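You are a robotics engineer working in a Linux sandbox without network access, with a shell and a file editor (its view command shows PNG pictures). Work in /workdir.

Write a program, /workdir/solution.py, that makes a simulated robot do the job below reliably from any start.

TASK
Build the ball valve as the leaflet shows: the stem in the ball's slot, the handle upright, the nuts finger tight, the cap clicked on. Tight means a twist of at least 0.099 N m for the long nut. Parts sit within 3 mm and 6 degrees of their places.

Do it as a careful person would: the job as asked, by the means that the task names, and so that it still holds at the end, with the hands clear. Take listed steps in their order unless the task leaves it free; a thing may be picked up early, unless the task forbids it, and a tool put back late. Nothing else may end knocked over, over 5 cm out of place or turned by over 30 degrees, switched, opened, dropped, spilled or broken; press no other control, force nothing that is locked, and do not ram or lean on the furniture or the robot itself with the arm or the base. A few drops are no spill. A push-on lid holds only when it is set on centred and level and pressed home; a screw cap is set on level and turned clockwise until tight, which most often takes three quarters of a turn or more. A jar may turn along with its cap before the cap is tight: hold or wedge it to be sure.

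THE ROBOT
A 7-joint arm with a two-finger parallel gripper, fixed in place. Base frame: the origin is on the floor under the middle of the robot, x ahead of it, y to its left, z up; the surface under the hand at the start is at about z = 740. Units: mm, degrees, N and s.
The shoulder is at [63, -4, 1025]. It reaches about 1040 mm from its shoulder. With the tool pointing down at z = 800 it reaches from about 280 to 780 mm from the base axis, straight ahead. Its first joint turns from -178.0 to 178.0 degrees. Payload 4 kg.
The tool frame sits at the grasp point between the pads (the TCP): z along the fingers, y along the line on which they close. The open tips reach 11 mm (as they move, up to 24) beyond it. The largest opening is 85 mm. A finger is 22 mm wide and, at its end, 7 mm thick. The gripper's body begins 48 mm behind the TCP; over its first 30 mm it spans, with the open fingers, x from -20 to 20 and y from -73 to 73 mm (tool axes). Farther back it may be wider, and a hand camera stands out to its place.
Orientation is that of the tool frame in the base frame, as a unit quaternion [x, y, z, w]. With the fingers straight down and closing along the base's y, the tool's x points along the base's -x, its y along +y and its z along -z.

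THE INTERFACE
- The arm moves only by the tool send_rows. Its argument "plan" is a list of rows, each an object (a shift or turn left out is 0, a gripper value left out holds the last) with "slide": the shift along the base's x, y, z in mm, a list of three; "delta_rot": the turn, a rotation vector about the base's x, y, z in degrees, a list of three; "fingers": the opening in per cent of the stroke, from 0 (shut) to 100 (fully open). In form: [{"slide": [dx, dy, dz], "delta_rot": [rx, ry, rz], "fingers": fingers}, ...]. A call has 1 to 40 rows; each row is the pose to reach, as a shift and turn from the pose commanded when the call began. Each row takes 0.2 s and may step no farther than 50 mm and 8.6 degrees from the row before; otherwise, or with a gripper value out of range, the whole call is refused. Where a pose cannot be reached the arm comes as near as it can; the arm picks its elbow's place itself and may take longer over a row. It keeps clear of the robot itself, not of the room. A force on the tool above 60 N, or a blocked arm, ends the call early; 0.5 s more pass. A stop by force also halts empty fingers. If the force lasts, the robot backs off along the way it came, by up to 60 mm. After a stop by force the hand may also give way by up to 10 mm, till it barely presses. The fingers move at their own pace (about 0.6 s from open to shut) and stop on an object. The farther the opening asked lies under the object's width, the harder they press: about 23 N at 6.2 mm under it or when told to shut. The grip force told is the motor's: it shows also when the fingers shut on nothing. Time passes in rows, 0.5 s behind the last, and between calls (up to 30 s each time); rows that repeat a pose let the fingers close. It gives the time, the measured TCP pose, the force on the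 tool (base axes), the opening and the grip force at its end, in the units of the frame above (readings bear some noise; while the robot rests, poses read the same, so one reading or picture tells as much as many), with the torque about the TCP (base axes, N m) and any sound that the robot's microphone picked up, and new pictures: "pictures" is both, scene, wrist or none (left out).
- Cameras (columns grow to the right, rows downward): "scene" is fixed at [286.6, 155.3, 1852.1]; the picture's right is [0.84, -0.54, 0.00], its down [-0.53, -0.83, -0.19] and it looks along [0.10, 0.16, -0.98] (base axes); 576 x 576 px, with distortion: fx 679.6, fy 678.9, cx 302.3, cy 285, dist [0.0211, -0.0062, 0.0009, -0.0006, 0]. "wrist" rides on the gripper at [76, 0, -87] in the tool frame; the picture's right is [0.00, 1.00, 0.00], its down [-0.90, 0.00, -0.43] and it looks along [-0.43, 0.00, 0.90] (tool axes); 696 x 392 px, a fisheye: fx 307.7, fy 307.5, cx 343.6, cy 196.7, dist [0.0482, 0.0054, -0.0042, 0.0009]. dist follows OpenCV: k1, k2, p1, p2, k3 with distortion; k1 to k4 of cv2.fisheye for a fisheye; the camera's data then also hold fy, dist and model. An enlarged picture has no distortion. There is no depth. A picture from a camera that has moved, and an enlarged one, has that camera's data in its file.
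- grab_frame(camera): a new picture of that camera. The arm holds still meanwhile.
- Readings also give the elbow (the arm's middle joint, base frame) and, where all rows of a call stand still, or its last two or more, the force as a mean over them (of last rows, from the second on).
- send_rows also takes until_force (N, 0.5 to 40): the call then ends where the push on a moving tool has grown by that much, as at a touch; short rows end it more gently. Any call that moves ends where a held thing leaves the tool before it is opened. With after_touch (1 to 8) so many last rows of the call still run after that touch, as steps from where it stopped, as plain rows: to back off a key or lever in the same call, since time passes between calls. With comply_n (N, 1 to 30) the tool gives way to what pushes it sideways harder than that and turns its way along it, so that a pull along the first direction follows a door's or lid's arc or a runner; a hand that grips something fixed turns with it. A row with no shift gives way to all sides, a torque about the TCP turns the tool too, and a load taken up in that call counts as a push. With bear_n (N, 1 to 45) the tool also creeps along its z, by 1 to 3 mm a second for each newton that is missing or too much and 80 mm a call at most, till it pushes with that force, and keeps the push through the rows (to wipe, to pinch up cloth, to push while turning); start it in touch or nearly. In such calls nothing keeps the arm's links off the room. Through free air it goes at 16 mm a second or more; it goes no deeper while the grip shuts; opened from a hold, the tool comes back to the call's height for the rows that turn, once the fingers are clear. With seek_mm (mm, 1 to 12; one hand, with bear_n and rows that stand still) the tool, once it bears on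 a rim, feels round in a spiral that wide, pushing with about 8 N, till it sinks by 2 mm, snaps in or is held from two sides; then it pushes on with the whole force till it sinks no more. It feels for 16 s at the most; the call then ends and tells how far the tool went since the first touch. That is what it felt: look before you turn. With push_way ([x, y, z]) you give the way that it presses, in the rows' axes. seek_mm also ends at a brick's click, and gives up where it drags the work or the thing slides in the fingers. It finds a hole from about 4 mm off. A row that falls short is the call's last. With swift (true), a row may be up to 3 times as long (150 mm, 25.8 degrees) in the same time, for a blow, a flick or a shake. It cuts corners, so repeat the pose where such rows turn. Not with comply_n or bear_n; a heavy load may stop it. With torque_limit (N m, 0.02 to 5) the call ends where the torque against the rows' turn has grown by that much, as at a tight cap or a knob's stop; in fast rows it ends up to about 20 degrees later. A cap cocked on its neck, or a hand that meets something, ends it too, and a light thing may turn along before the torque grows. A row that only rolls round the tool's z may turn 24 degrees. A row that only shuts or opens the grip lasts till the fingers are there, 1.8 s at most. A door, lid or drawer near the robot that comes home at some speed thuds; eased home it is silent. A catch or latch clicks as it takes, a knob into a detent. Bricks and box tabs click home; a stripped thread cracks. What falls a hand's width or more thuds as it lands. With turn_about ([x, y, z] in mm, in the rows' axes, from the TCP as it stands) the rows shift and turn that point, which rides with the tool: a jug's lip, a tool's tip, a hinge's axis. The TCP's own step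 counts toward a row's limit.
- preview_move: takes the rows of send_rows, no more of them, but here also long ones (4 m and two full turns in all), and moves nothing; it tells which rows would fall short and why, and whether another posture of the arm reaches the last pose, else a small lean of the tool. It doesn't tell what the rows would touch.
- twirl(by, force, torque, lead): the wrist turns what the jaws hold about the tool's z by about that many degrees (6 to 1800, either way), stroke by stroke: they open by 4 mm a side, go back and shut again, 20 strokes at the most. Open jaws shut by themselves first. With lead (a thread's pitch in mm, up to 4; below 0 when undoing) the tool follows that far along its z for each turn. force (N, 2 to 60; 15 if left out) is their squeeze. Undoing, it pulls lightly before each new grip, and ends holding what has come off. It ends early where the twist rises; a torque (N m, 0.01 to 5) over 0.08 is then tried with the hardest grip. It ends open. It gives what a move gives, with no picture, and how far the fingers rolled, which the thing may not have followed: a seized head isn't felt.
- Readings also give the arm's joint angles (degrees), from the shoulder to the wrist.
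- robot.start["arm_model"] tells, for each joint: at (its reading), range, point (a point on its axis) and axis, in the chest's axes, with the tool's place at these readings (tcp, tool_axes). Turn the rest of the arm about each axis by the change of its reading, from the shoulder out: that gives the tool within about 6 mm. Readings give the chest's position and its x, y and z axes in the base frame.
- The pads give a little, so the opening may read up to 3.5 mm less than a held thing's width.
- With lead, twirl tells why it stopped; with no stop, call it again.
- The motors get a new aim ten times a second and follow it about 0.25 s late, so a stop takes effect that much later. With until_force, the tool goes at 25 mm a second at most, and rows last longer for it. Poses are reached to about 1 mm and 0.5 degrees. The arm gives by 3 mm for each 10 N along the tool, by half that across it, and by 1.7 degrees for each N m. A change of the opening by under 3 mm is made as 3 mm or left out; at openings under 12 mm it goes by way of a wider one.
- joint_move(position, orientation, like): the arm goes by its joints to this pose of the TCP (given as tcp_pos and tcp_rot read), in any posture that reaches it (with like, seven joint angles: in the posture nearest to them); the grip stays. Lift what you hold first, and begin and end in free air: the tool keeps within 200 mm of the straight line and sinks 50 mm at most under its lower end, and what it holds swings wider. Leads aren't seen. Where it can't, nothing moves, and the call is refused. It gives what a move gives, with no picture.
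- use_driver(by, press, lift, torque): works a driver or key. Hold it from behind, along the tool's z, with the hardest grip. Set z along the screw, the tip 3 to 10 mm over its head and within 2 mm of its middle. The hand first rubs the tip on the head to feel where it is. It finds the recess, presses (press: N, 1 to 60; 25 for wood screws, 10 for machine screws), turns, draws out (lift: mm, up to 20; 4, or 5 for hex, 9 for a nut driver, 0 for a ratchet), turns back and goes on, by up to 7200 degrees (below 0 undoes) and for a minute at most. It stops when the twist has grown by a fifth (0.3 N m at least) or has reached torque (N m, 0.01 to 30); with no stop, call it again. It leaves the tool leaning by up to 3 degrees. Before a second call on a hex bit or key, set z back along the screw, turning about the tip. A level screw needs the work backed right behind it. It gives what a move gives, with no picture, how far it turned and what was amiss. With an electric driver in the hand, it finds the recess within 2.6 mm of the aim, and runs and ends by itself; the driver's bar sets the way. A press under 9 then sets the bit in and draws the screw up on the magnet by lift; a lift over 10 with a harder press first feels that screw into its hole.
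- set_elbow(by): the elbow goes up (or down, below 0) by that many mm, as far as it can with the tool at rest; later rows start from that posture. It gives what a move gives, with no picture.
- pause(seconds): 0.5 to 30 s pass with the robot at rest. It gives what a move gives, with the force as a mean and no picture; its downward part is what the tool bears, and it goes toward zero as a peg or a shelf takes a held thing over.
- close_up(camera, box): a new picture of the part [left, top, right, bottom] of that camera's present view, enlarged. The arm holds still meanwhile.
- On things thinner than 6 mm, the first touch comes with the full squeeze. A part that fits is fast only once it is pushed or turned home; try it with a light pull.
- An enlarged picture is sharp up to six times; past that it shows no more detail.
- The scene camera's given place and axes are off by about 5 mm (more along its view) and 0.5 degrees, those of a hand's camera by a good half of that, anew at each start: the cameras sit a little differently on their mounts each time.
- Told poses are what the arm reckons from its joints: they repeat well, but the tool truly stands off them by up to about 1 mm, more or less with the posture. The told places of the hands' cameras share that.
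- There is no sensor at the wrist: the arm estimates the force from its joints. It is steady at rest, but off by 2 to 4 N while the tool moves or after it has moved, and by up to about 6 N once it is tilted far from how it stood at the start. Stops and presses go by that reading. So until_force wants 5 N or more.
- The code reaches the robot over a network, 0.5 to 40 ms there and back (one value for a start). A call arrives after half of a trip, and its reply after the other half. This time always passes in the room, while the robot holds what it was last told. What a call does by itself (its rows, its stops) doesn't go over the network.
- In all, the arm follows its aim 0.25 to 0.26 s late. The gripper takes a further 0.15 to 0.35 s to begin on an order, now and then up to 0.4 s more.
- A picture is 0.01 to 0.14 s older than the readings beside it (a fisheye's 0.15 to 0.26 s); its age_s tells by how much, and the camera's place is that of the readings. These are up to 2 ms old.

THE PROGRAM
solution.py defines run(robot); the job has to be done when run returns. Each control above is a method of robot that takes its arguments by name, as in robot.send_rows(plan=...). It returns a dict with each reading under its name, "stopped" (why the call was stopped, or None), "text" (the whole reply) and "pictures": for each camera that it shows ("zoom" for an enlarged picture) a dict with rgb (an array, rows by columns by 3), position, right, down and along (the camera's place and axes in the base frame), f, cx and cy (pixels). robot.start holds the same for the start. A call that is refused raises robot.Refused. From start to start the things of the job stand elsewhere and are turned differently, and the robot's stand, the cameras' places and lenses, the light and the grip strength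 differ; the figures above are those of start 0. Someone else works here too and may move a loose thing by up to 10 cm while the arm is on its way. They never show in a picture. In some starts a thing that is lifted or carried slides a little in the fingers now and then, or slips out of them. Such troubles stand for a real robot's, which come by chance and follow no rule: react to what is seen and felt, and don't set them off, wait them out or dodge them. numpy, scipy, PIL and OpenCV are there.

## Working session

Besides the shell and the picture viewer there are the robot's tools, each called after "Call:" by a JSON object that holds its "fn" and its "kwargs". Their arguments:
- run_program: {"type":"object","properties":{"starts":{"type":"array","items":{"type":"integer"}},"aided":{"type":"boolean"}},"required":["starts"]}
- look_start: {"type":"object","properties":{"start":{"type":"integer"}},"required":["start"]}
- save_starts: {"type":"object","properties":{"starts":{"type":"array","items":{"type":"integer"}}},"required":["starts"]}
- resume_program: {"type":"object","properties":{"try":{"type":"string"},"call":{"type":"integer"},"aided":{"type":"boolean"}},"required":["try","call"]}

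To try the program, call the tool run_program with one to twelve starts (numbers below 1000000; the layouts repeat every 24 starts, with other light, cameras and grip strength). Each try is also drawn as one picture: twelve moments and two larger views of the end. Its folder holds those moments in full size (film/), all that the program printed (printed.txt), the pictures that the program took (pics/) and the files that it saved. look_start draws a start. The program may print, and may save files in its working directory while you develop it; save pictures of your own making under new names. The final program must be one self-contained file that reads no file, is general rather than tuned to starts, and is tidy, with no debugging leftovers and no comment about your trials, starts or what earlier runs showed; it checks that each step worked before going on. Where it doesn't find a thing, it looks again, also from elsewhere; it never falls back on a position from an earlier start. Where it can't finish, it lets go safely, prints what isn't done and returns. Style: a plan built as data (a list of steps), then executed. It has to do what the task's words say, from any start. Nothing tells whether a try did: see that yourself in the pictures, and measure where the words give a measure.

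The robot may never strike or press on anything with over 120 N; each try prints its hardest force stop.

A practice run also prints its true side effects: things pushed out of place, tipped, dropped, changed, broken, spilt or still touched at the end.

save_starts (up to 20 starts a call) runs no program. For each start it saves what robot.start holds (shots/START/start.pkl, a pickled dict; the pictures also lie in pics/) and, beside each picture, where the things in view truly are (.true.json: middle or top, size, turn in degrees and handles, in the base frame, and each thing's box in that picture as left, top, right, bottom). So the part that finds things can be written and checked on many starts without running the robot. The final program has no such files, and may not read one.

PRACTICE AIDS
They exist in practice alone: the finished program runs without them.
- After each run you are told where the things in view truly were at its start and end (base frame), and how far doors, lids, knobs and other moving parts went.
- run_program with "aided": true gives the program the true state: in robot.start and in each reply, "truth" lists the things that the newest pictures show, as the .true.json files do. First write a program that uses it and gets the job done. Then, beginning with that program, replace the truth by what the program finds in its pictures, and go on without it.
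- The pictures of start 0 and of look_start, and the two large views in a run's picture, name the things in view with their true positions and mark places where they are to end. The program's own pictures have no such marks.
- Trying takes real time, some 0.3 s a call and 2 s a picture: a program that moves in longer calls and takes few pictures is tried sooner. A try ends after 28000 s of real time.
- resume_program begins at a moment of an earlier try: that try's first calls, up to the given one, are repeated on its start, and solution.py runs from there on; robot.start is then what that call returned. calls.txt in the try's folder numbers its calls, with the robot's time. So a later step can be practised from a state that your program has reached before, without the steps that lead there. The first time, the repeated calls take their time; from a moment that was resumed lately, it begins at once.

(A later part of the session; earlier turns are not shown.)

```bash
cd /workdir; cat dev/src/g_build.py
```

```text
# ---------------------------------------------------------------- handling the parts

# The tool pose that takes a part, the part's pose in the tool frame, the hold, and the opening to come and go with.
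Grip = namedtuple('Grip', 'pose carry hold opening')
DOWNWARD, BACKWARD = -UP, np.array([0.0, 1.0, 0.0])
ROOMS = ((10, 2.5), (7, 1.5), (5, 0.6))         # how much wider than a part the fingers open, and how far they keep off all else
NUDGES = ((0, 0), (0, 0), (0.9, 0), (-0.9, 0), (0, 0.9), (0, -0.9), (1.3, 1.3), (-1.3, -1.3), (1.3, -1.3), (-1.3, 1.3))


def key(T):
    return (T.round(1) + 0.0).tobytes()


class Handler(Scout):
    """Picks parts up, sets them aside and brings them to their places."""

    def grips(self, thing, holds):
        """All ways to pinch the part that are within reach, each with its cost."""
        for hold, S in product(holds, thing.kind.twins):
            U = thing.pose @ S @ hold.frame
            for side, tilt in product((90, -90), TILTS) if abs(U[2, 0]) < 0.1 else ():
                H = pinching(U[:3, 3], heading(U[:3, 0]) + side, tilt, hold.sink, hold.width)
                if self.arm.reaches(H):
                    tried = sum(alike(placed(H, thing.place), T, 20, 25) for T in self.bench.misses)
                    cost = hold.cost + abs(tilt) / (2 if thing.kind.thin and hold.sink < 2 else 20) + self.arm.effort(H) + tried
                    yield cost, Grip(H, inv(H) @ thing.pose @ S, hold, None)

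    def roomy(self, T, width, room, but):
        """Whether the fingers can come to this pose, or leave it, and close on a part."""
        gap, margin = room
        return (self.free(T, width + gap, margin, but) and self.free(T, width, margin, but)
                and all(self.free(T @ shift(z=-back), width + gap, margin, but) for back in (20, 45)))

    def choose(self, thing, options, placing):
        """Of options (cost, grip, how), the cheapest that has room and for which `placing` finds the part's next pose."""
        taken, put = {}, {}
        options = [(cost + 1.5 * k, room, grip, how) for cost, grip, how in options for k, room in enumerate(ROOMS)]
        for _, room, grip, how in sorted(options, key=lambda o: o[0]):
            taking, putting = (room, key(grip.pose)), (room, key(grip.carry), how)
            if put.get(putting, True) is not None:
                if taking not in taken:
                    fingers = apply(inv(grip.carry), gripper(round(min(grip.hold.width + room[0], STROKE))).points)
                    taken[taking] = not thing.kind.model.contains(fingers, 0.5).any() and self.roomy(grip.pose, grip.hold.width, room, thing)
                if taken[taking]:
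                    put[putting] = placing(grip, how, room)
                    if put[putting] is not None:
                        return grip._replace(opening=grip.hold.width + room[0]), put[putting]
        return None

    def plan_fit(self, thing, place):
        """A grip with which the part can go straight to its place, and its pose there; or None."""
        kind, goal, way = thing.kind, self.bench.fixture @ place.goal, self.bench.fixture[:3, :3] @ place.way
        holds = [hold if place.sink is None else hold._replace(sink=place.sink) for hold in kind.holds if not hold.shaky]

        def leaning(Q, grip):
            """How far the hand leans there; at the front of the valve its camera has to look at it."""
            T = Q @ inv(grip.carry)
            return 180 if T[:3, 0] @ way > 0.3 > abs(way[2]) else angle_between(T[:3, 2], -UP)

        def placing(grip, _, room):
            goals = [goal @ S for S in kind.twins[:kind.fold] if leaning(goal @ S, grip) < leaning(goal, grip) + 3]
            for Q in sorted(goals, key=lambda Q: self.arm.effort(Q @ inv(grip.carry))):
                poses = [shift(*-way * back) @ Q @ inv(grip.carry) for back in np.linspace(place.short, place.stops[0], 4)]
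                if all(self.free(T, grip.hold.width + gap, room[1], thing) for gap in (room[0], 0) for T in poses):
                    return Q
            return None

        return self.choose(thing, [(cost + leaning(goal, grip) / 15, grip, None) for cost, grip in self.grips(thing, holds)
                                   if leaning(goal, grip) < place.lean], placing)

    def plan_aside(self, thing, place, last=False):
        """A grip, and a pose to put the part down in from which it can go on to its place; or None. The `last` such move
        has to turn it the right side up. A washer goes on a rib, where the fingers can reach under it."""
        kind, here, options, prospects = thing.kind, thing.pose, [], {}
        spots = self.bench.perches(thing) if kind.model is WASHER else self.bench.free_spots(thing.place, self.arm.shoulder)
        tops = [(0 if angle_between(kind.upward(place.goal, rest), UP) < 5 else 7, S[:3, :3] @ rest[2, :3])
                for rest in kind.rests for S in kind.twins[::max(kind.fold // 2, 1)]] + [(9, None)]
        for (cost, grip), (loss, top) in product(self.grips(thing, kind.holds), tops):
            up = grip.pose[2, :3] if top is None else grip.carry[:3, :3] @ top
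            tilt = tilt_for(up)
            if abs(up[1]) < 0.12 and abs(tilt) < 56 and not (last and loss):
                options.append((cost + loss + abs(tilt) / 30 + (tilt > 30), grip, tilt))

        def leads_on(Q):
            there = key(kind.nearest(Q, here))
            if there not in prospects and len(prospects) < 40:
                thing.pose = Q
                prospects[there] = self.plan_fit(thing, place) or (place.askew(Q) > 45 and self.plan_aside(thing, place, True))
                thing.pose = here
            return prospects.get(there, True)

        return self.choose(thing, options, lambda grip, tilt, room: next(
            (Q for Q in self.spare_poses(thing, grip, tilt, room, spots) if last or leads_on(Q)), None))

    def spare_poses(self, thing, grip, tilt, room, spots, fall=0.0):
        """Poses `fall` mm over the spots in which the tilted hand can leave the part."""
        model = thing.kind.model
        for spot in spots:
            poses = [hand(yaw, tilt) @ grip.carry for yaw in range(0, 360, 30)]
            poses = [placed(Q, spot - UP * (apply(Q, model.points)[:, 2].min() - Q[2, 3] - fall)) for Q in poses]
            for Q in sorted(poses, key=lambda Q: self.arm.effort(Q @ inv(grip.carry)))[:7]:
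                if self.roomy(Q @ inv(grip.carry), grip.hold.width, room, thing) and self.bench.clear(model, Q, 5, thing):
                    yield Q

    def plan_shove(self, thing):
        """Where the shut fingers start and how they move to push the part to where it can be gripped; or None."""
        kind, bench, here = thing.kind, self.bench, thing.pose
        ground, behind = bench.ground(thing.place), kind.model.radius + 14
        for far, bearing in product((25, 60, 120), np.roll(range(0, 360, 30), bench.trouble(thing.place))):
            side, way = (apply(turn(z=heading(bench.fixture[:3, 0]) + bearing), v) for v in ([0, 1, 0], [1, 0, 0]))
            ends = [shift(*way * far * share) @ here for share in (0.3, 0.6, 1)]
            if not all(bench.clear(kind.model, shift(z=1) @ T, 0.5, thing) and bench.vacant(kind, T, thing) for T in ends):
                continue
            thing.pose = ends[-1]
            gained = any(self.roomy(grip.pose, grip.hold.width, ROOMS[0], thing) for _, grip in self.grips(thing, kind.holds))
            thing.pose, stroke = here, way * (far + 12)
            for tilt, yaw, aside in product(TILTS[:7], range(0, 360, 90), (0, 5, -5)) if gained else ():
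                T = pinching(ground + UP * 5 - way * behind + side * aside, heading(way) + yaw, tilt, 4, 0)
                if all(self.free(shift(*step) @ T, 0, 1, thing) for step in (UP * 40, 0 * UP, stroke / 3, stroke * 2 / 3, stroke)):
                    return T, stroke
        return None

    def shove(self, thing):
        plan, arm = self.plan_shove(thing), self.arm
        self.bench.misses += [shift(*thing.place)] * 2
        if plan:
            T, stroke = plan
            self.travel(shift(z=40) @ T, 0)
            if arm.touch(T, 8, 5) < 3:
                arm.go(shift(z=-2.5 * thing.kind.thin) @ T)
                arm.move(stroke, step=4, until_force=15)
                thing.pose = shift(*(arm.pose - T)[:2, 3] - 12 * unit(stroke)[:2]) @ thing.pose
                arm.move(-3 * unit(stroke))
            arm.move(UP * 40, step=15)

    def pick(self, thing, grip, away=UP * 25):
        """Take the part, after a last look from just over it."""
        arm, bench, kind, hold, screens = self.arm, self.bench, thing.kind, grip.hold, self.bench.screens(thing)
        self.travel(grip.pose @ shift(z=-45), grip.opening)
        view = arm.look(thing.place, kind.model.radius + 14)
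        T, agree = fit(kind.model, thing.pose, [view], (2, 2, 0.005, 0.005, 0.005, 0.05), (3, 1.6, 0.9, 0.5), screens)
        if merit(kind, T, [view], agree, screens) < 0.6 * kind.least or not alike(T, thing.pose, 4, 8):
            raise Setback(f'the {kind.name} has been moved')
        pose, thing.pose = T @ inv(thing.pose) @ grip.pose, T
        bench.misses.append(placed(pose, thing.place))
        arm.go(pose @ shift(z=-45))
        if arm.touch(shift(z=2) @ pose, 9, 5) > 2:
            arm.go(pose @ shift(z=-45))
            raise Setback(f'the fingers met something beside the {kind.name}')
        arm.go(shift(z=-hold.dip) @ pose, hold.width + 5, step=3)
        arm.nip(hold.width) if hold.shaky else arm.pinch(hold.width, kind.thin)
        carry = inv(arm.pose) @ pose @ grip.carry
        carry[1, 3] = grip.carry[1, 3]
        if arm.holds(hold):
            arm.go(shift(*unit(away) * 4) @ pose, step=4)
        if not arm.holds(hold):
            arm.go(shift(z=1) @ pose, max(grip.opening, arm.opening + 5))
            arm.go(pose @ shift(z=-45))
            raise Setback(f'the fingers did not get hold of the {kind.name}')
        bench.misses.pop()
        bench.loose.remove(thing)
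        self.held, self.grip = Thing(kind, carry), grip
        arm.go(shift(*away) @ pose, step=13)
        self.check_hold()

    def let_go(self):
        """Open, and draw the fingers back. Returns the part, where it was let go."""
        arm, thing = self.arm, Thing(self.held.kind, self.arm.pose @ self.held.pose)
        self.held = None
        arm.grip(self.grip.opening)
        arm.go(arm.aim @ shift(z=-45), step=15)
        return thing

    def put_down(self, pose):
        tool = pose @ inv(self.held.pose)
        self.travel(shift(z=25) @ tool)
        if self.arm.touch(shift(z=-1.5) @ tool, 6, 3) > 7:
            self.bench.misses.append(placed(np.eye(4), self.bench.ground(pose[:3, 3])))
            raise Setback(f'something lies where the {self.held.kind.name} was to be put down')
        self.bench.loose.append(self.let_go())

    def line_up(self, place, goal):
        """From one picture of both, correct where the held part is and where it is to go. Returns the latter."""
        arm, bench, kind = self.arm, self.bench, self.held.kind
        T = arm.pose @ self.held.pose
        view = arm.look(T[:3, 3], max(kind.model.radius + 16, 50))
        firm, slid = (fit(kind.model, T, [view], spread, reaches, bench.screens(), arm.pose) for spread, reaches in (
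            ((1, 0.3, 0.02, 0.05, 0.05, 0.05), (2, 1, 0.5)), ((4, 1, 4, 1, 8, 1), (7, 4, 2, 1, 0.5))))
        T, agree = slid if slid[1] > firm[1] + 0.1 else firm
        if agree < 0.5 * kind.least:
            raise Setback(f'the {kind.name} does not sit in the fingers as it should')
        self.held.pose = inv(arm.pose) @ T
        onto = next((thing for thing in bench.built if thing.kind.name == place.onto), Thing(BASE, bench.fixture))
        screens = [shape for shape in bench.screens() if shape[0] is not onto.kind.model] + [(kind.model, T)]
        seen, agree = fit(onto.kind.model, onto.pose, [view], (1, 1, 0.02, 0.005, 0.005, 0.2), (1.6, 0.9, 0.5), screens)
        return seen @ inv(onto.pose) @ goal if agree > 0.2 and alike(seen, onto.pose, 2.5, 3) else goal

    def insert(self, place, goal):
        """Bring the held part to its place, and keep hold of it."""
        arm, axes = self.arm, self.bench.fixture[:3, :3]
        way = axes @ place.way
        sideways = np.array([axes[:, 0], np.cross(way, axes[:, 0])])

        def at(pose, back):
            return shift(*-way * back) @ pose @ inv(self.held.pose)

        def left(pose):
            return (pose - arm.pose @ self.held.pose)[:3, 3] @ way

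        def sight():
            seen = self.line_up(place, goal)
            T = at(seen, place.short)
            if not alike(self.held.pose, self.grip.carry, 3, 4) and (
                    angle_between(T[:3, 2], -UP) > place.lean + 4 or not self.free(T, self.grip.hold.width, -0.5)):
                raise Setback(f'the {self.held.kind.name} has slid in the fingers')
            return seen

        self.travel(at(goal, place.stops[0]))
        entry = arm.aim
        try:
            for before, stop in zip(place.stops, place.stops[1:]):
                seen = sight()
                arm.go(at(seen, before))
                arm.touch(at(seen, stop), 8, 5)
                self.check_hold()
            for nudge in NUDGES:
                seen = shift(*nudge @ sideways) @ sight()
                arm.go(at(seen, place.stops[-1]), step=5)
                depths = np.arange(-place.past, place.short, 0.25)
                back = next((back for back in depths if self.free(at(seen, back), self.grip.hold.width, 0)), place.short - 1)
                arm.go(at(seen, back), step=2, until_force=8 if place.way is DOWNWARD else 13)
                if place.force and left(seen) < place.short + 3:
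                    arm.push(way, place.force)
                self.check_hold()
                if left(seen) < place.short:
                    return
                arm.go(at(seen, place.stops[-1]), step=5)
            raise Setback(f'the {self.held.kind.name} does not go in')
        except Setback:
            arm.move(way * min((entry - arm.aim)[:3, 3] @ way, 0), step=8)
            raise
```

```bash
cd /workdir; cat dev/src/h_job.py
```

```text
# ---------------------------------------------------------------- the job

PITCH = 1.25


class Place(NamedTuple):
    """Where a part goes, and how."""
    kind: str
    goal: np.ndarray                # its pose in the fixture's frame
    stops: tuple                    # how far before the goal it is lined up with the thing named by `onto`
    short: float                    # how far before the goal it may be let go
    way: np.ndarray = DOWNWARD      # the way in
    onto: str = 'fixture'
    past: float = 2.5               # how far beyond the goal it is aimed
    lean: float = 12                # how far the hand may lean
    sink: float = None              # the fingertips' depth, if not the usual
    force: float = 0                # the push while it is held
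    press: tuple = None             # the opening with which the fingers push on it afterwards, and how far its face is from its middle
    tight: bool = False             # it always needs that push
    rim: float = 0                  # the width of the rim on which it has to be centred

    def askew(self, T):
        """How far a part at T is from being the right side up."""
        return angle_between(KINDS[self.kind].upward(T, self.goal), UP)

    def suits(self, T):
        """Whether a part at T, in the fixture's frame, sits right."""
        if KINDS[self.kind].fold > 4:
            return norm((T - self.goal)[:3, 3]) < 2.3 and angle_between(T[:3, 2], self.goal[:3, 2]) < 5
        return alike(T, self.goal, 2.3, 5)


class Job(Handler):
    def find(self, place):
        """The handiest of the loose parts that suit the place, measured."""
        kind, measured = KINDS[place.kind], []

        def awkward(thing):
            turned = place.askew(thing.pose) // 60
            doubt = 0.25 if turned > 1 and thing not in measured else 1
            flat = kind.thin and thing.place[2] < TABLE + 10
            return turned * doubt + flat / 2 + self.bench.trouble(thing.place) / 3 + norm(thing.place - self.arm.shoulder) / 2000

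        for fresh in (False, True):
            if fresh:
                self.survey()
            while things := [thing for thing in self.bench.loose if thing.kind is kind]:
                thing = min(things, key=awkward)
                if thing in measured:
                    return thing
                if self.locate(thing):
                    measured.append(thing)
        raise Setback(f'no {kind.name} was found')

    def fetch(self, place):
        """Take a part so that it can go to its place; it is set down and taken anew if need be. Returns its pose there."""
        for _ in range(4):
            thing = self.find(place)
            plan = self.plan_fit(thing, place) if thing.kind.model is not BALL or self.find_slot(thing) else None
            if plan:
                self.pick(thing, plan[0])
                return plan[1]
            plan = self.plan_aside(thing, place)
            if not plan:
                self.shove(thing)
                raise Setback(f'the {thing.kind.name} cannot be gripped where it lies')
            self.pick(thing, plan[0])
            self.put_down(plan[1])
        raise Setback(f'the {place.kind} cannot be gripped as it has to be')

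    def press(self, place, force):
        """Push a part home: down with the fingertips, at four points, or backward with the fingers' sides."""
        arm, fixture, (opening, face) = self.arm, self.bench.fixture, place.press
        way, point = fixture[:3, :3] @ place.way, place.goal[:3, 3] - place.way * face
        upright = place.way is DOWNWARD
        for yaws in ((90, 270), (0, 180)) if upright else ((90,),):
            tips = point if upright else point - [0, 11, 6]
            T = min((fixture @ hand(yaw, 0, tips + UP * fingertip(opening)) for yaw in yaws), key=arm.effort)
            before = shift(*-way * (place.short + 8)) @ T
            self.travel(before, opening)
            arm.go(shift(*way * 3) @ T, step=2, until_force=6)
            arm.push(way, force)
            arm.go(before, step=10)

    def inspect(self, place):
        """Look at a place, from several sides if need be. Returns the part that is seen at or near it, or None."""
        kind, fixture = KINDS[place.kind], self.bench.fixture
        goal, upright, ahead = fixture @ place.goal, place.way is DOWNWARD, heading(fixture[:3, 1])
        starts = [shift(*fixture[:3, :3] @ place.way * -back) @ goal @ turn(z=yaw) for back in (0, 3, 6, 9)
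                  for yaw in range(0, 60 if kind.fold == 6 else 1, 15)]
        spread = (0.05, 0.05, 3, 2, 2, 1) if upright else (0.5, 3, 0.05, 0.1, 2, 1)
        for slant, facing in ((42 if upright else 10, ahead if kind.model is BALL else None), (30, ahead + 35), (30, ahead - 35)):
            thing, screens = Thing(kind, goal), self.bench.screens()
            view = self.peek(thing.place, kind.model.radius + 20, slant, facing, thing)
            thing.pose, agree = max((fit(kind.model, T, [view], spread, (2, 1, 0.5), screens, fixture) for T in starts), key=lambda f: f[1])
            if kind.model is BALL:
                thing.pose, contrast = slot_in(view, thing.pose)
                agree *= contrast > 0.4
            if agree * np.sqrt(1 if kind.paint == 'steel' else view.coat(kind, thing.pose, screens)[1]) > kind.least:
                return thing
        return None

    def screw(self, torque):
        """Turn the nut between the fingers until it takes this twist."""
        for _ in range(4):
            self.arm.twirl(1800, torque, PITCH)
            if 'twist' in (self.arm.state['stopped'] or ''):
                return
        raise Setback('the nut does not get tight')

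    def centre(self, place):
        """Close the fingers round a ring and the rim that it lies on, from two sides."""
        arm, width = self.arm, place.rim
        for yaws in ((90, 270), (0, 180)):
            T = min((self.bench.fixture @ hand(yaw, 0, place.goal[:3, 3] + UP * (fingertip(width) - 5)) for yaw in yaws), key=arm.effort)
            self.travel(shift(z=20) @ T, width + 14)
            arm.go(T, step=4, until_force=8)
            arm.grip(width - 2)
            arm.grip(width + 14)
            arm.move(UP * 20, step=10)

    def fit_in(self, place):
        """Fetch a part and leave it at its place."""
        goal = self.fetch(place)
        self.arm.heard = ''
        self.insert(place, goal)
        if place.kind == 'nut':
            self.screw(0.04)
        self.lost = self.let_go()

    def settle(self, place, thing):
        """Help a part on that has stopped short of its place."""
        if place.kind == 'nut':
            self.tighten(place, 0.06, thing.pose)
        if place.rim:
            self.centre(place)
        if place.press:
            self.press(place, 48)

    def take_off(self, place, thing):
        """Take a part off the valve, and set it aside."""
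        self.bench.measure(thing, [self.peek(thing.place, thing.kind.model.radius + 16, slant, but=thing) for slant in (0, 38)])
        plan = self.plan_fit(thing, place) or self.plan_aside(thing, place)
        if plan:
            self.bench.loose.append(thing)
            self.pick(thing, plan[0], self.bench.fixture[:3, :3] @ place.way * -place.stops[0])
            self.lost = None

    def build(self, place):
        """Fit a part, unless it has come down at its place already, and see that it sits right."""
        bench, goal = self.bench, self.bench.fixture @ place.goal
        if not (self.lost and norm((self.lost.place - goal[:3, 3])[:2]) < 60 and self.inspect(place)):
            self.fit_in(place)
        bench.loose = [thing for thing in bench.loose if thing is not self.lost]
        if place.rim:
            self.centre(place)
        if place.tight and 'snap' not in self.arm.heard:
            self.press(place, 30)
        for tries in (2, 1, 0):
            thing = self.inspect(place)
            if not thing:
                self.drop_at(KINDS[place.kind], goal)
                raise Setback(f'the {place.kind} is not at its place')
            if place.suits(inv(bench.fixture) @ thing.pose):
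                break
            if not tries:
                if place.kind != 'nut':
                    self.take_off(place, thing)
                raise Setback(f'the {place.kind} does not sit right')
            self.settle(place, thing)
        self.lost = None
        bench.built.append(Thing(KINDS[place.kind], goal))
        self.missing[place.kind] -= 1

    def tighten(self, place, torque, nut=None):
        arm, (hold, *_) = self.arm, KINDS['nut'].holds
        goal = self.bench.fixture @ place.goal
        point = goal[:3, 3] + UP * (0 if nut is None else (nut - goal)[2, 3])
        T = min((pinching(point, heading(goal[:3, 0]) + yaw, 0, hold.sink, hold.width) for yaw in range(45, 360, 90)), key=arm.effort)
        self.travel(shift(z=16) @ T, 23)
        if arm.touch(T, 8, 4) > 3:
            raise Setback('the fingers do not go over the nut')
        self.screw(torque)
        arm.move(UP * 30, step=15)

    def withdraw(self):
        self.travel(self.arm.within(self.bench.fixture @ hand(90, 0, (0, -120, 330))), STROKE)

    def recover(self):
        """After a setback: put down whatever is held, as level as it can be."""
        if self.held:
            kind, carry = self.held.kind, self.held.pose
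            tops = [(carry @ S)[:3, :3] @ rest[2, :3] for rest in kind.rests for S in kind.twins]
            level = min((tilt_for(up) for up in tops if abs(up[1]) < 0.2), key=abs, default=0)
            grip, spots = self.grip._replace(carry=carry), self.bench.free_spots(self.arm.pose[:3, 3], self.arm.shoulder)
            pose = next((Q for fall in (0, 2, 4, 7, 11, 16, 25) for tilt in (np.clip(level, -50, 50), 0)
                         for Q in self.spare_poses(self.held, grip, tilt, ROOMS[1], spots, fall)), None)
            if pose is None:
                raise Setback(f'there is no place to put the {kind.name} down')
            self.put_down(pose)


NUTS = [Place('nut', shift(x, y, 110.7), (17,), 13.5, lean=2, past=-6) for x, y in STUDS]
CROSSWISE = [NUTS[k] for k in (0, 3, 1, 2)]
PLAN = [
    ('find the fixture and the parts', Job.set_up),
    ('lower seal', Job.build, Place('seal', shift(z=39.2), (85, 14), 10.5, lean=2, press=(52, 1.35), tight=True)),
    ('lower seat, cup up', Job.build, Place('seat', shift(z=45.3), (80, 10), 2.5, press=(30, 5.45))),
    ('ball, slot to the front', Job.build, Place('ball', shift(z=62.8), (75, 14), 2)),
    ('centre body', Job.build, Place('body', shift(z=62.8), (80, 40), 2.5, press=(52, 21.8))),
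    ('stem', Job.build, Place('stem', shift(0, -45.2, 62.8) @ FRONTWARD, (36,), 2.2, BACKWARD, 'body', 0.3, 56, press=(0, 28.1))),
    ('upper seat, cup down', Job.build, Place('seat', shift(z=80) @ UPTURNED, (50, 15), 6, sink=-1, press=(26, 5.45))),
    ('upper seal', Job.build, Place('seal', shift(z=86), (40, 8), 5.5, lean=2, rim=59.6)),
    ('upper end', Job.build, Place('end', shift(z=96.3), (45, 28), 5.5, press=(52, 0.4), tight=True)),
    *[(f'washer {k + 1}', Job.build, Place('washer', shift(x, y, 97.7), (22,), 8)) for k, (x, y) in enumerate(STUDS)],
    *[(f'nut {k + 1}', Job.build, nut) for k, nut in enumerate(CROSSWISE)],
    *[(f'nut {k + 1} to {torque} N m', Job.tighten, nut, torque) for torque in (0.12, 0.16) for k, nut in enumerate(CROSSWISE)],
    ('gland ring', Job.build, Place('ring', shift(0, -51.1, 62.4) @ FRONTWARD, (33, 21), 2, BACKWARD, 'stem', lean=56, press=(14, 5.07))),
    ('handle, upright', Job.build, Place('handle', shift(0, -60.4, 62.1) @ FRONTWARD, (22, 11), 2, BACKWARD, 'stem', lean=56, press=(12, 4.1))),
    ('cap, clicked on', Job.build, Place('cap', shift(0, -71.9, 61.7) @ FRONTWARD, (13,), 2.5, BACKWARD, 'stem', lean=56, force=16,
                                         press=(0, 7.45), tight=True)),
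    ('take the hand away', Job.withdraw),
]
ATTEMPTS = 20


def attempt(job, title, action, *details):
    """Do one step, starting afresh after each setback. Returns whether it is done."""
    for _ in range(ATTEMPTS):
        try:
            job.recover()
            action(job, *details)
            return True
        except (Setback, job.robot.Refused) as setback:
            print(f'{title}: {setback}')
    return False


def execute(job, plan):
    for done, step in enumerate(plan):
        if not attempt(job, *step):
            if job.bench:
                attempt(job, *plan[-1])
            print('Not done:', '; '.join(title for title, *_ in plan[done:]))
            return
    print('The valve is built.')


def run(robot):
    job = Job(robot)
    job.missing = Counter(details[0].kind for _, action, *details in PLAN if action is Job.build)
    execute(job, PLAN)
```

```bash
cd /workdir; cat dev/src/c_view.py; cat dev/dbg.py dev/mk.sh dev/mkx.sh lg.sh
```

```text
# ---------------------------------------------------------------- pictures


# Each paint's tint (red against green, blue against green, lightness; all as logarithms) and its scatter.
PAINTS = {
    'table': ((-0.20, -0.17, 4.75), (0.04, 0.035, 0.40)),
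    'tray': ((0.00, 0.03, 4.52), (0.03, 0.03, 0.15)),
    'steel': ((-0.01, -0.05, 5.00), (0.08, 0.06, 0.50)),
    'black': ((0.02, 0.01, 3.80), (0.04, 0.04, 0.30)),
    'teal': ((-0.46, -0.14, 4.85), (0.10, 0.06, 0.40)),
    'brass': ((0.20, -0.70, 4.70), (0.12, 0.22, 0.50)),
    'red': ((0.95, -0.08, 4.60), (0.28, 0.12, 0.50)),
    'blue': ((-0.23, 0.25, 4.55), (0.10, 0.11, 0.40)),
}


def tint(rgb):
    c = np.log(rgb + 4)
    return np.stack([c[..., 0] - c[..., 1], c[..., 2] - c[..., 1], c.mean(-1)], -1)


class View:
    """A picture with its camera; `mount` corrects the camera's told pose, and `hand` is the gripper's shape and pose."""

    def __init__(self, picture, mount=np.eye(4), hand=()):
        self.data, self.hand = picture, list(hand)
        self.rgb = picture['rgb'].astype(np.float32)
        told = np.eye(4)
        told[:3] = np.stack([picture[k] for k in ('right', 'down', 'along', 'position')], 1)
        told[:3, :3] = Rotation.from_matrix(told[:3, :3]).as_matrix()
        self.told = told
        self.pose = told @ mount

    @property
    def eye(self):
        return self.pose[:3, 3]

    def project(self, points, pose=None):
        p, d = apply(inv(self.pose if pose is None else pose), points), self.data
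        x, y, z = p[..., 0], p[..., 1], p[..., 2]
        if d.get('model') == 'fisheye':
            r = np.hypot(x, y) + 1e-9
            t = np.arctan2(r, z)
            scale = t * np.polyval([*d['dist'][::-1], 1], t * t) / r
            u, v = x * scale, y * scale
        else:
            u, v = x / np.maximum(z, 1), y / np.maximum(z, 1)
            if 'dist' in d:
                k1, k2, p1, p2, k3 = d['dist']
                r2 = np.minimum(u * u + v * v, 1)
                scale = 1 + r2 * (k1 + r2 * (k2 + r2 * k3))
                u, v = (u * scale + 2 * p1 * u * v + p2 * (r2 + 2 * u * u),
                        v * scale + 2 * p2 * u * v + p1 * (r2 + 2 * v * v))
        return np.stack([d['cx'] + d['f'] * u, d['cy'] + d.get('fy', d['f']) * v], -1)

    def shows(self, uv, margin=3):
        h, w = self.rgb.shape[:2]
        return (uv[..., 0] > margin) & (uv[..., 0] < w - 1 - margin) & (uv[..., 1] > margin) & (uv[..., 1] < h - 1 - margin)

    def scale(self, point):
        """Pixels per mm at this point."""
        return self.data['f'] / max(apply(inv(self.pose), point)[2], 1)

    @cached_property
    def tone(self):
        """The picture, smoothed, with its dark tones spread."""
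        return cv2.GaussianBlur(np.sqrt(self.rgb + 10) * 20, (0, 0), 1.0)

    @cached_property
    def cast(self):
        """How the picture's colours are off, going by the table and the trays in it."""
        t = tint(cv2.resize(self.rgb, (100, 100), interpolation=cv2.INTER_AREA)).reshape(-1, 3)
        off = np.concatenate([t - PAINTS['table'][0], (t - PAINTS['tray'][0])[::3]])
        cast = np.zeros(3)
        for width in (0.1, 0.08, 0.06, 0.05, 0.04, 0.03):
            weight = np.exp(-0.5 * (((off - cast) / [width, width, 4 * width]) ** 2).sum(1))
            cast = weight @ off / (weight.sum() + 1)
        return cast

    def paint(self, name, rgb):
        """How likely these colours of the picture are this paint and no other."""
        t = tint(rgb) - self.cast
        odds = {k: np.exp(-0.5 * (((t - mean) / scatter) ** 2).sum(-1)) / np.prod(scatter) for k, (mean, scatter) in PAINTS.items()}
        return (odds[name] / (sum(odds.values()) + 1)).astype(np.float32)

    def coat(self, kind, T, screens=()):
        """What share of the thing is in sight, and how far that share has the thing's paint."""
        points = apply(T, kind.model.core[:300])
        uv = self.project(points)
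        uv = uv[self.shows(uv) & ~screened(points, self.eye, [*screens, *self.hand])]
        return len(uv) / len(points), self.paint(kind.paint, sample(self.rgb, uv)).mean() if len(uv) else 0.0

    def plan(self, middle, half, scale):
        """The picture as from straight above: `half` mm round `middle` and at its height, `scale` pixels to a mm."""
        n = int(half * scale)
        steps = np.arange(-n, n + 1) / scale
        uv = self.project(middle + np.dstack([*np.meshgrid(steps, -steps), np.zeros((len(steps),) * 2)]))
        smooth = cv2.GaussianBlur(self.rgb, (0, 0), max(0.4 * self.scale(middle) / scale, 0.3))
        x, y, z = (self.eye - middle) * scale
        plan = View({'rgb': sample(smooth, uv), 'position': self.eye, 'right': (1, 0, 0), 'down': (0, -1, 0), 'along': (0, 0, -1),
                     'f': z, 'cx': n + x, 'cy': n - y})
        return plan, self.shows(uv)

    def trace(self, model, T, screens=()):
        """The model's visible edge points, their places and normals in the picture, and their weights."""
        k, weight = model.visible(T, self.eye, screens)
        points = model.points[k]
        uv = self.project(apply(T, points))
        along = self.project(apply(T, points + 0.1 * model.tangents[k])) - uv
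        weight = weight * np.minimum(norm(along) / (0.1 * self.scale(T[:3, 3])), 1)
        seen = self.shows(uv)
        return points[seen], uv[seen], unit(along[seen])[:, ::-1] * [1, -1], weight[seen]

    def nearest_edge(self, uv, normal, reach):
        """How far along each normal the best edge lies (pixels), and how distinct it is (0 to 1)."""
        n = int(np.ceil(reach)) + 2
        steps = np.arange(-n, n + 1.0)
        line = uv[:, None] + normal[:, None] * steps[:, None]
        side = normal[:, None, ::-1] * [1.5, -1.5]
        left, middle, right = (sample(self.tone, line + k * side) for k in (-1, 0, 1))
        across = norm(np.gradient(left + middle + right, axis=1)) / 3
        power = np.maximum(across - norm(left - right) / 3, 0)
        peak = np.zeros_like(power, bool)
        peak[:, 1:-1] = (across[:, 1:-1] >= across[:, :-2]) & (across[:, 1:-1] > across[:, 2:])
        merit = peak * power / (power + 8) * np.exp(-(steps / reach) ** 2)
        best = np.clip(merit.argmax(1), 1, 2 * n - 1)
        rows = np.arange(len(uv))
        a, b, c = (across[rows, best + k] for k in (-1, 0, 1))
        fine = np.clip(0.5 * (a - c) / np.minimum(a - 2 * b + c, -1e-6), -0.5, 0.5)
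        found = power[rows, best] * peak[rows, best]
        return steps[best] + fine, found ** 2 / (found ** 2 + 9)


def sample(image, uv):
    flat = uv.reshape(-1, uv.shape[-2], 2).astype(np.float32)
    out = cv2.remap(image, flat, None, cv2.INTER_LINEAR, borderMode=cv2.BORDER_REPLICATE)
    return out.reshape(uv.shape[:-1] + image.shape[2:])


def grain(rgb):
    """The edges' doubled direction at each pixel, longer where they are more distinct."""
    gx, gy = (cv2.Sobel(np.sqrt(rgb + 10) * 20, cv2.CV_32F, a, 1 - a, scale=0.125) for a in (1, 0))
    xx, yy, xy = (gx * gx).sum(2), (gy * gy).sum(2), (gx * gy).sum(2)
    return cv2.GaussianBlur(np.dstack([xx - yy, 2 * xy]) / (xx + yy + 60)[..., None], (0, 0), 0.8)


def stencil(plan, model, T, size):
    """What the model looks like in a plan view: its edges' doubled direction, and its silhouette against its surround."""
    _, uv, normal, weight = plan.trace(model, T)
    corner = len(plan.rgb) // 2 - size
    out = np.zeros((2 * size + 1, 2 * size + 1, 3), np.float32)
    u, v = np.clip(np.round(uv).astype(int) - corner, 0, 2 * size).T
    nx, ny = normal.T
    np.add.at(out, (v, u), np.stack([nx * nx - ny * ny, 2 * nx * ny, 0 * nx], 1) * weight[:, None] / (weight.sum() + 1e-6))
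    u, v = np.clip(np.round(plan.project(apply(T, model.core))).astype(int) - corner, 0, 2 * size).T
    inside = np.zeros(out.shape[:2], np.uint8)
    inside[v, u] = 1
    inside = cv2.morphologyEx(inside, cv2.MORPH_CLOSE, np.ones((3, 3)))
    around = cv2.dilate(inside, np.ones((7, 7))) - cv2.dilate(inside, np.ones((3, 3)))
    out[..., 2] = 0.5 * (inside / inside.sum() - around / around.sum())
    return out


def search(kind, view, middle, half, rests):
    """The likeliest poses of a thing that rests within `half` mm of `middle`, a point on the ground."""
    scale = min(24 / kind.model.radius, 1.6)
    found = []
    for rest in rests:
        centre = middle + rest[:3, 3]
        level = apply(placed(rest, centre), kind.model.points[kind.model.visible(placed(rest, centre), view.eye)[0]])[:, 2].mean()
        stretch = (view.eye[2] - level) / (view.eye[2] - centre[2])
        size = int(kind.model.radius * scale * norm(view.eye - centre) / (view.eye[2] - centre[2])) + 5
        origin = view.eye + (centre - view.eye) * stretch
        plan, shown = view.plan(origin, half + size / scale, scale)
        field = np.dstack([grain(plan.rgb), view.paint(kind.paint, plan.rgb)]) * shown[..., None]
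        poses = [placed(turn(z=yaw) @ rest, centre) for yaw in kind.yaws(rest)]
        scores = np.stack([cv2.matchTemplate(field, stencil(plan, kind.model, T, size), cv2.TM_CCORR) for T in poses])
        best = scores.max(0)
        for v, u in np.argwhere((best >= cv2.dilate(best, np.ones((9, 9)))) & (best > 0.25)):
            away = (np.array([u, v]) - len(best) // 2) * [1, -1] / scale / stretch
            found.append((best[v, u], shift(*away) @ poses[scores[:, v, u].argmax()]))
    return sorted(found, key=lambda f: -f[0])[:40]


def fit(model, T, views, spread, reaches=(1.6, 0.9, 0.5), screens=(), axes=np.eye(4)):
    """Pull the model's edges onto the pictures' edges. `spread` is how unsure the pose is in its three
    shifts and three turns, along `axes`. Returns the pose and the share of edges that agree with it."""
    start, x = T, np.zeros(6)
    spread = np.maximum(np.array(spread, float), 1e-4)

    def moved(x):
        step = axes[:3, :3] @ x[:3], axes[:3, :3] @ x[3:]
        return placed(turn(*step[1]) @ start, start[:3, 3] + step[0])

    agree = 0.0
    for reach in reaches:
        traces = [(view, view.trace(model, moved(x), [*screens, *view.hand])) for view in views]
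        traces = [(view, t) for view, t in traces if len(t[0]) > 8]
        if not traces:
            return T, 0.0
        for _ in range(3):
            T = moved(x)
            nudged = [moved(x + 0.01 * e) for e in np.eye(6)]
            rows, gaps, weights, shares, fine = [], [], [], [], []
            for view, (points, _, normal, weight) in traces:
                scale = view.scale(T[:3, 3])
                uv = view.project(apply(T, points))
                gap, distinct = view.nearest_edge(uv, normal, max(reach * scale, 2))
                rows.append(np.stack([((view.project(apply(N, points)) - uv) * normal).sum(1) for N in nudged], 1) * 100 / scale)
                gaps.append(gap / scale)
                weights.append(weight * distinct)
                shares.append(weight)
                fine.append(np.full(len(gap), max(0.4, 1.2 / scale)))
            J, gap, weight, share, fine = (np.concatenate(c) for c in (rows, gaps, weights, shares, fine))
            step = np.zeros(6)
            for _ in range(4):
                w = weight / (1 + ((gap - J @ step) / (0.4 * reach)) ** 2) * 600 / share.sum()
                step = np.linalg.solve(J.T @ (J * w[:, None]) + np.diag(spread ** -2), J.T @ (w * gap) - x / spread ** 2)
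            x = x + step
            agree = (weight * np.exp(-((gap - J @ step) / fine) ** 2)).sum() / share.sum()
    return moved(x), agree


def merit(kind, T, views, agree, screens):
    """How well a fitted pose bears out: by its edges, by its paint, and by how much of it is in sight."""
    seen, paint = np.array([view.coat(kind, T, screens) for view in views]).T
    return agree * np.sqrt((seen * paint).sum() / (seen.sum() + 1e-6)) * min(1, seen.max() / 0.6)


def slot_in(view, T):
    """The ball's pose, turned to the darkest upright stripe on its near side; and how much darker than both flanks that is."""
    x, z = (a.ravel() for a in np.meshgrid([-1, 0, 1], np.linspace(-6, 9, 12)))
    stripes = [np.stack([u, -np.sqrt(20.7 ** 2 - u ** 2 - z ** 2), z], 1) for u in (3 * x, x - 5.5, x + 5.5)]
    ahead = heading(apply(inv(T), view.eye)) + 90
    poses = [T @ turn(z=ahead + yaw) for yaw in np.arange(-56, 57.0)]
    light = np.log(view.rgb.mean(2) + 4)
    slot, left, right = (sample(light, view.project(np.stack([apply(U, stripe) for U in poses]))).mean(1) for stripe in stripes)
    best = (np.minimum(left, right) - slot).argmax()
    T, _ = fit(BALL, poses[best], [view], (0.5, 0.5, 0.01, 0.01, 0.01, 4), (0.9, 0.5))
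    return T, min(left[best], right[best]) - slot[best]


def calibrate(views, fixture):
    """The hand camera's true mount and the fixture's pose, from pictures of the fixture; and how well they fit."""
    marks = np.array([(x, y, z) for x, y in STUDS for z in (38, 110)] + [(x, y, 10) for x in (-76, 76) for y in (-58, 58)])
    fits = [fit(FIXTURE, fixture, [view], (8, 8, 6, 0.5, 0.5, 3), (9, 6, 3.5, 2, 1, 0.5)) for view in views]
    seen = [view.project(apply(T, marks)) for view, (T, _) in zip(views, fits)]
    spreads = np.array([(2, 2, 3, 0.3, 0.3, 0.3), (20, 20, 10, 0.1, 0.1, 5)] + [(0.3, 0.3, 0.3, 0.04, 0.04, 0.04)] * len(views))

    def poses(x):
        return [shift(*p[:3]) @ turn(*p[3:]) for p in x.reshape(-1, 6)]

    def misfit(x):
        mount, moved, *wobbles = poses(x)
        gaps = [view.project(apply(fixture @ moved, marks), view.told @ mount @ wobble) - uv for view, wobble, uv in zip(views, wobbles, seen)]
        return np.concatenate([x / spreads.ravel(), np.ravel(gaps) / 0.4])

    mount, moved, *_ = poses(least_squares(misfit, np.zeros(spreads.size)).x)
    return mount, fixture @ moved, min(agree for _, agree in fits)


def find_leaflet(views, fixture):
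    """The leaflet's pose, from the patch behind the fixture where no picture shows bare table."""
    tables = [cv2.GaussianBlur(view.paint('table', view.rgb), (0, 0), 4) for view in views]

    def bare(poses, inset):
        edge = [(x, inset, 0) for x in np.linspace(-190, 190, 30)] + [(s * (210 - inset), y, 0) for s in (-1, 1) for y in range(25, 130, 8)]
        points = np.stack([apply(T, edge) for T in poses])
        places = [view.project(points) for view in views]
        return np.max([sample(table, uv) * view.shows(uv) for table, view, uv in zip(tables, views, places)], 0).mean(1)

    best, steps = fixture @ shift(0, 170), np.linspace(-1, 1, 17)
    for span, turned, inset in ((240, 20, 22), (40, 6, 7), (10, 2, 4)):
        poses = [best @ shift(span * a, span * b / 2) @ turn(z=turned * c) for a in steps for b in steps for c in steps[::2]]
        best = poses[(bare(poses, -inset) - 2 * bare(poses, inset)).argmax()]
    return best


# ======================= dev only
import pickle,os,time,sys,json
np.set_printoptions(precision=2,suppress=True,linewidth=200,legacy='1.25')
class Spy:
    def __init__(s,robot,n=0): s._r=robot;s.n=n;s.start=robot.start;s.Refused=robot.Refused;s.t=robot.start['t'];s.truth=None
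    def __getattr__(s,k):
        f=getattr(s._r,k)
        def g(**a):
            s.n+=1;r=f(**a);s.t=r.get('t',s.t)
            if 'truth' in r and r['truth']: s.truth=r['truth']
            if k not in('close_up','grab_frame','preview_move'):
                x=tail(r)
                if x and not (a.get('until_force') and 'changed by as much' in x and 'heard' not in x): log('   !',k,x[:260],'J',np.round(r['joint angles']).astype(int).tolist() if 'reach' in x else '')
            return r
        return g
def tail(st):
    known=('t:','tcp_','wrist_f','torque:','opening','grip_f','joint','elbow','chest','mean force','stops so far')
    return ' / '.join(l for l in st['text'].split('\n') if l and not l.startswith(known))
JOB=None;LOG=open('log.txt','w');NP=[0]
def log(*a):
    print(f'[{JOB.robot.n} {JOB.robot.t:.0f}s]' if JOB else '',*a,file=LOG,flush=True)
def rel(T):
    if JOB.bench is None: return T[:3,3]
    T=inv(JOB.bench.fixture)@T;return np.r_[T[:3,3],rotvec(T)].round(1)
def dif(T,U): 
    R=JOB.bench.fixture[:3,:3].T if JOB.bench else np.eye(3)
    return np.r_[R@(T-U)[:3,3],R@rotvec(T@inv(U))].round(1)
NAMES={id(k.model):n for n,k in KINDS.items()};NAMES[id(FIXTURE)]='fixture'
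TN={'body seal':'seal','ball seat':'seat','slotted ball':'ball','centre body':'body','upper valve end':'end','valve stem':'stem','gland ring':'ring','wing handle':'handle','stud washer':'washer','long nut':'nut','stem cap':'cap'}
_fit=fit;FITS=[]
def fit(model,T,views,spread,reaches=(1.6,.9,.5),screens=(),axes=np.eye(4)):
    r=_fit(model,T,views,spread,reaches,screens,axes);FITS.append((model,T,views,r,list(screens)));return r
def snap(name,view,items,screens=()):
    im=np.clip(view.rgb,0,255).astype(np.uint8).copy()
    for m,T in items:
        for u,w in view.trace(m,T,[*[s for s in screens if s[0] is not m or not alike(s[1],T,5,400)],*[i for i in items if i[0] is not m],*view.hand])[1][::2]: cv2.circle(im,(int(u),int(w)),1,(255,0,0),-1)
    cv2.putText(im,f'{NP[0]} {name}',(5,30),0,1.1,(255,255,0),2);cv2.imwrite(f's{NP[0]:03d}.jpg',im[...,::-1]);NP[0]+=1;return f's{NP[0]-1:03d}'
_look=Arm.look;VIEWS=[]
def look(s,point,half):
    v=_look(s,point,half);VIEWS.append(v);del VIEWS[:-8];return v
Arm.look=look
def true(name,T):
    c=[t for t in JOB.robot.truth or [] if TN.get(t['name'])==name]
    if not c: return ''
    t=min(c,key=lambda t:norm(t['centre']-T[:3,3]));return f"true-est {(t['centre']-T[:3,3])@JOB.bench.fixture[:3,:3]} tilt {t['tilt']} yaw {wrap(t['yaw']-heading(JOB.bench.fixture[:3,0])):.0f}"
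def keep(name,**d):
    def pv(v): return (dict(v.data,rgb=cv2.imencode('.jpg',v.data['rgb'],[1,95])[1]),v.hand[0][1] if v.hand else None,JOB.arm.opening)
    if 'views' in d: d['views']=[pv(v) for v in d['views']]
    pickle.dump(dict(d,state=state()),open(f'k{NP[0]:03d}_{name}.pkl','wb'))
def after(cls,name):
    def deco(f):
        o=getattr(cls,name)
        def g(s,*a,**k):
            FITS.clear();t=time.process_time();pre=[x.pose.copy() for x in a if isinstance(x,Thing)]
            try: r=o(s,*a,**k)
            except Setback as e:
                if name in('line_up','pick'):
                    log(name,'SETBACK',e,[round(x[3][1],2) for x in FITS],snap(name+' FAIL',VIEWS[-1],[(FITS[0][0],FITS[0][3][0])]) if FITS else '')
                raise
            f(s,r,pre,time.process_time()-t,*a,**k);return r
        setattr(cls,name,g)
    return deco
@after(Scout,'survey')
def _(s,r,pre,t): log('survey',f'{t:.0f}cpu',' '.join(f"{x.kind.name}{rel(x.pose)[:2].round().astype(int).tolist()}" for x in s.bench.loose),'leaflet',rel(s.bench.leaflet))
@after(Bench,'spot')
def _(s,r,pre,t,kind,areas,*a,**k): log(' spot',kind.name,[round(m,2) for m,_ in r[:6]],f'{t:.0f}cpu',snap('spot '+kind.name,areas[0][0],[(kind.model,T) for m,T in r[:1]]) if len(areas)==1 else '')
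@after(Bench,'measure')
def _(s,r,pre,t,thing,views):
    keep('measure',views=views,kind=thing.kind.name,pre=pre[0],pose=thing.pose,truth=JOB.robot.truth)
    log(' measure',thing.kind.name,round(r,2),rel(thing.pose),'fits',[round(x[3][1],2) for x in FITS],true(thing.kind.name,thing.pose),f'{t:.0f}cpu',snap('measure',views[1],[thing.shape],s.screens(thing)))
_cal=calibrate
def calibrate(v,F):
    r=_cal(v,F);log('calibrate',r[0][:3,3],rotvec(r[0]),r[1][:3,3],rotvec(r[1]),round(r[2],2));return r
_slot=slot_in
def slot_in(view,T):
    r=_slot(view,T);log(' slot',round(r[1],2),rel(r[0]),'seen from',round(wrap(heading(T[:3,3]-view.eye)-heading(r[0][:3,1]))),true('ball',r[0]),snap('slot',view,[(BALL,r[0])]));return r
def gs(p):
    if not p: return None
    g,Q=p;f=lambda T:f'yaw {wrap(hand_yaw(T)-heading(JOB.bench.fixture[:3,1])):.0f} tilt {np.degrees(np.arctan2(-T[2,0],-T[2,2])):.0f} roll {JOB.arm.roll(T):.0f}'
    return f'w{g.hold.width} s{g.hold.sink} o{g.opening} pick {f(g.pose)} -> {rel(Q)[:3]} {f(Q@inv(g.carry))}'
@after(Handler,'plan_fit')
def _(s,r,pre,t,*a): log(' plan_fit',gs(r),f'{t:.0f}cpu')
@after(Handler,'plan_aside')
def _(s,r,pre,t,*a): log(' plan_aside',gs(r),f'{t:.0f}cpu')
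@after(Handler,'plan_shove')
def _(s,r,pre,t,*a): log(' plan_shove',r and (rel(r[0]),r[1]@s.bench.fixture[:3,:3]),f'{t:.0f}cpu')
@after(Handler,'pick')
def _(s,r,pre,t,thing,grip,*a): log(' pick',f'g{s.arm.state["grip_force"]}',round(FITS[0][3][1],2),'moved',dif(thing.pose,pre[0]),'op',s.arm.opening,'carry',(s.held.pose-grip.carry)[:3,3],snap('pick',VIEWS[-1],[thing.shape]))
@after(Handler,'line_up')
def _(s,r,pre,t,place,goal):
    keep('line_up',views=VIEWS[-1:],start=FITS[0][1],goal=goal,truth=JOB.robot.truth,tool=s.arm.pose)
    A=inv(s.arm.pose);d=lambda x:np.r_[(A@x[3][0]-A@x[1])[:3,3],A[:3,:3]@rotvec(x[3][0]@inv(x[1]))].round(1)
    log(' line_up firm',round(FITS[0][3][1],2),d(FITS[0]),'slid',round(FITS[1][3][1],2),d(FITS[1]),'onto',round(FITS[-1][3][1],2),dif(r,goal)[[0,1,2,5]],'op',s.arm.opening,
        snap('line_up',VIEWS[-1],[(s.held.kind.model,s.arm.pose@s.held.pose),(FITS[-1][0],FITS[-1][3][0])],s.bench.screens()))
@after(Job,'inspect')
def _(s,r,pre,t,place):
    goal=s.bench.fixture@place.goal;T=r.pose if r else goal;keep('inspect',views=VIEWS[-1:],goal=goal,kind=place.kind,truth=JOB.robot.truth)
    by={}
    for x in FITS: by[id(x[2][0])]=max(by.get(id(x[2][0]),0),round(x[3][1],2))
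    log(' inspect',place.kind,r and place.suits(inv(s.bench.fixture)@T),list(by.values()),'coat',np.round(VIEWS[-1].coat(KINDS[place.kind],T,s.bench.screens()),2),dif(T,goal),true(place.kind,goal),snap('inspect',VIEWS[-1],[(KINDS[place.kind].model,T)],s.bench.screens()))
_follow=Arm.follow
def follow(s,poses,opening=None,**o):
    r=_follow(s,poses,opening,**o)
    if o and JOB.bench and (r or JOB.held): log('  guarded','STOP' if r else 'end','off',dif(s.pose,poses[-1])[:3],'F',s.force@JOB.bench.fixture[:3,:3],*(('part',rel(s.pose@JOB.held.pose)[:3]) if JOB.held else ()))
    return r
Arm.follow=follow
_move=Arm.move;_push=Arm.push
def push(s,way,force):
    tr=[];p=s.pose
    def mv(*a,**k): r=_move(s,*a,**k);tr.append((round(float((s.pose-p)[:3,3]@way),1),round(float(-s.force@way))));return r
    s.move=mv;r=_push(s,way,force);del s.move;log('  push from',rel(p)[:3],tr);return r
Arm.push=push
_tw=Arm.twirl
def twirl(s,*a): r=_tw(s,*a);log('  twirl',rel(s.pose)[:3],'op',s.opening);return r
Arm.twirl=twirl
def state():
    j=JOB;b=j.bench;th=lambda l:[(t.kind.name,t.pose) for t in l]
    return dict(mount=j.arm.mount,n=j.robot.n,missing=j.missing,surveys=j.surveys,bench=b and (b.fixture,b.leaflet,th(b.loose),th(b.built)),held=j.held and (j.held.kind.name,j.held.pose))
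def restore(j,S):
    j.arm.mount=S['mount'];j.missing=S['missing'];j.surveys=S['surveys']
    if S['bench']:
        F,L,lo,bu=S['bench'];b=j.bench=Bench(F);b.leaflet=L;b.loose=[Thing(KINDS[k],T) for k,T in lo];b.built=[Thing(KINDS[k],T) for k,T in bu]
def run(robot):
    global JOB
    cfg=CFG;n=int(os.getcwd().split('start')[-1]);first=0
    if robot.start['t']>0.1:
        d=glob.glob(f"/workdir/runs/{cfg['from']:03d}_start{n}")[0];first=cfg['step'];S=pickle.load(open(f'{d}/step{first:02d}.pkl','rb'))
        now=robot.start;spy=Spy(robot,S['n']);spy.start=pickle.load(open(d+'/start.pkl','rb'));JOB=job=Job(spy);job.arm.state=S['last'];job.arm.aim=S['aim'];restore(job,S)
    else:
        spy=Spy(robot);JOB=job=Job(spy);job.missing=Counter(d[0].kind for _,a,*d in PLAN if a is Job.build)
    pickle.dump(dict(spy.start),open('start.pkl','wb'))
    def wrapped(k,title,action):
        seen=[]
        def g(job,*d):
            if not seen: pickle.dump(dict(state(),last={a:b for a,b in job.arm.state.items() if a!='pictures'},aim=job.arm.aim),open(f'step{k:02d}.pkl','wb'))
            seen.append(1);log(f'== {k} {title}' if len(seen)==1 else f'== retry {k} {title}')
            try:
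                if cfg.get('neg') and len(seen)==1 and action is Job.build: log('NEG');job.inspect(d[0])
                return action(job,*d)
            except Setback as e: log('SETBACK',e);raise
        return g
    t=time.time()
    if 'exp' in cfg: return EXP(job)
    execute(job,[(p[0],wrapped(k,*p[:2]),*p[2:]) for k,p in enumerate(PLAN)][first:cfg.get('stop',99)])
    log('END real',round(time.time()-t),'cpu',round(time.process_time()))
import glob
#!/bin/bash
# mk.sh "dict(...)"  -> solution.py with the dev harness
cd /workdir/dev; cat src/*.py dbg.py > ../solution.py; echo "CFG=${1:-dict()}" >> ../solution.py; python3 -m py_compile ../solution.py
#!/bin/bash
# mkx.sh eNN.py "dict(...)" -> solution.py running EXP(job)
cd /workdir/dev; cat src/*.py dbg.py $1 > ../solution.py; echo "CFG=dict(${2:-dict()},exp=1)" >> ../solution.py; python3 -m py_compile ../solution.py
#!/bin/bash
# lg.sh run start from-regex nlines
awk "/$3/{f=1} f" /workdir/runs/$1_start$2/log.txt | sed -E 's/stops so far: [0-9]+, the hardest at [0-9]+ N( \/ )?//; s/ +/ /g; s/; the commanded pose is now the measured one//; s/[0-9]+cpu//' | grep -vE '! [a-z_]+ J $' | cut -c1-${5:-210} | head -${4:-25}
```

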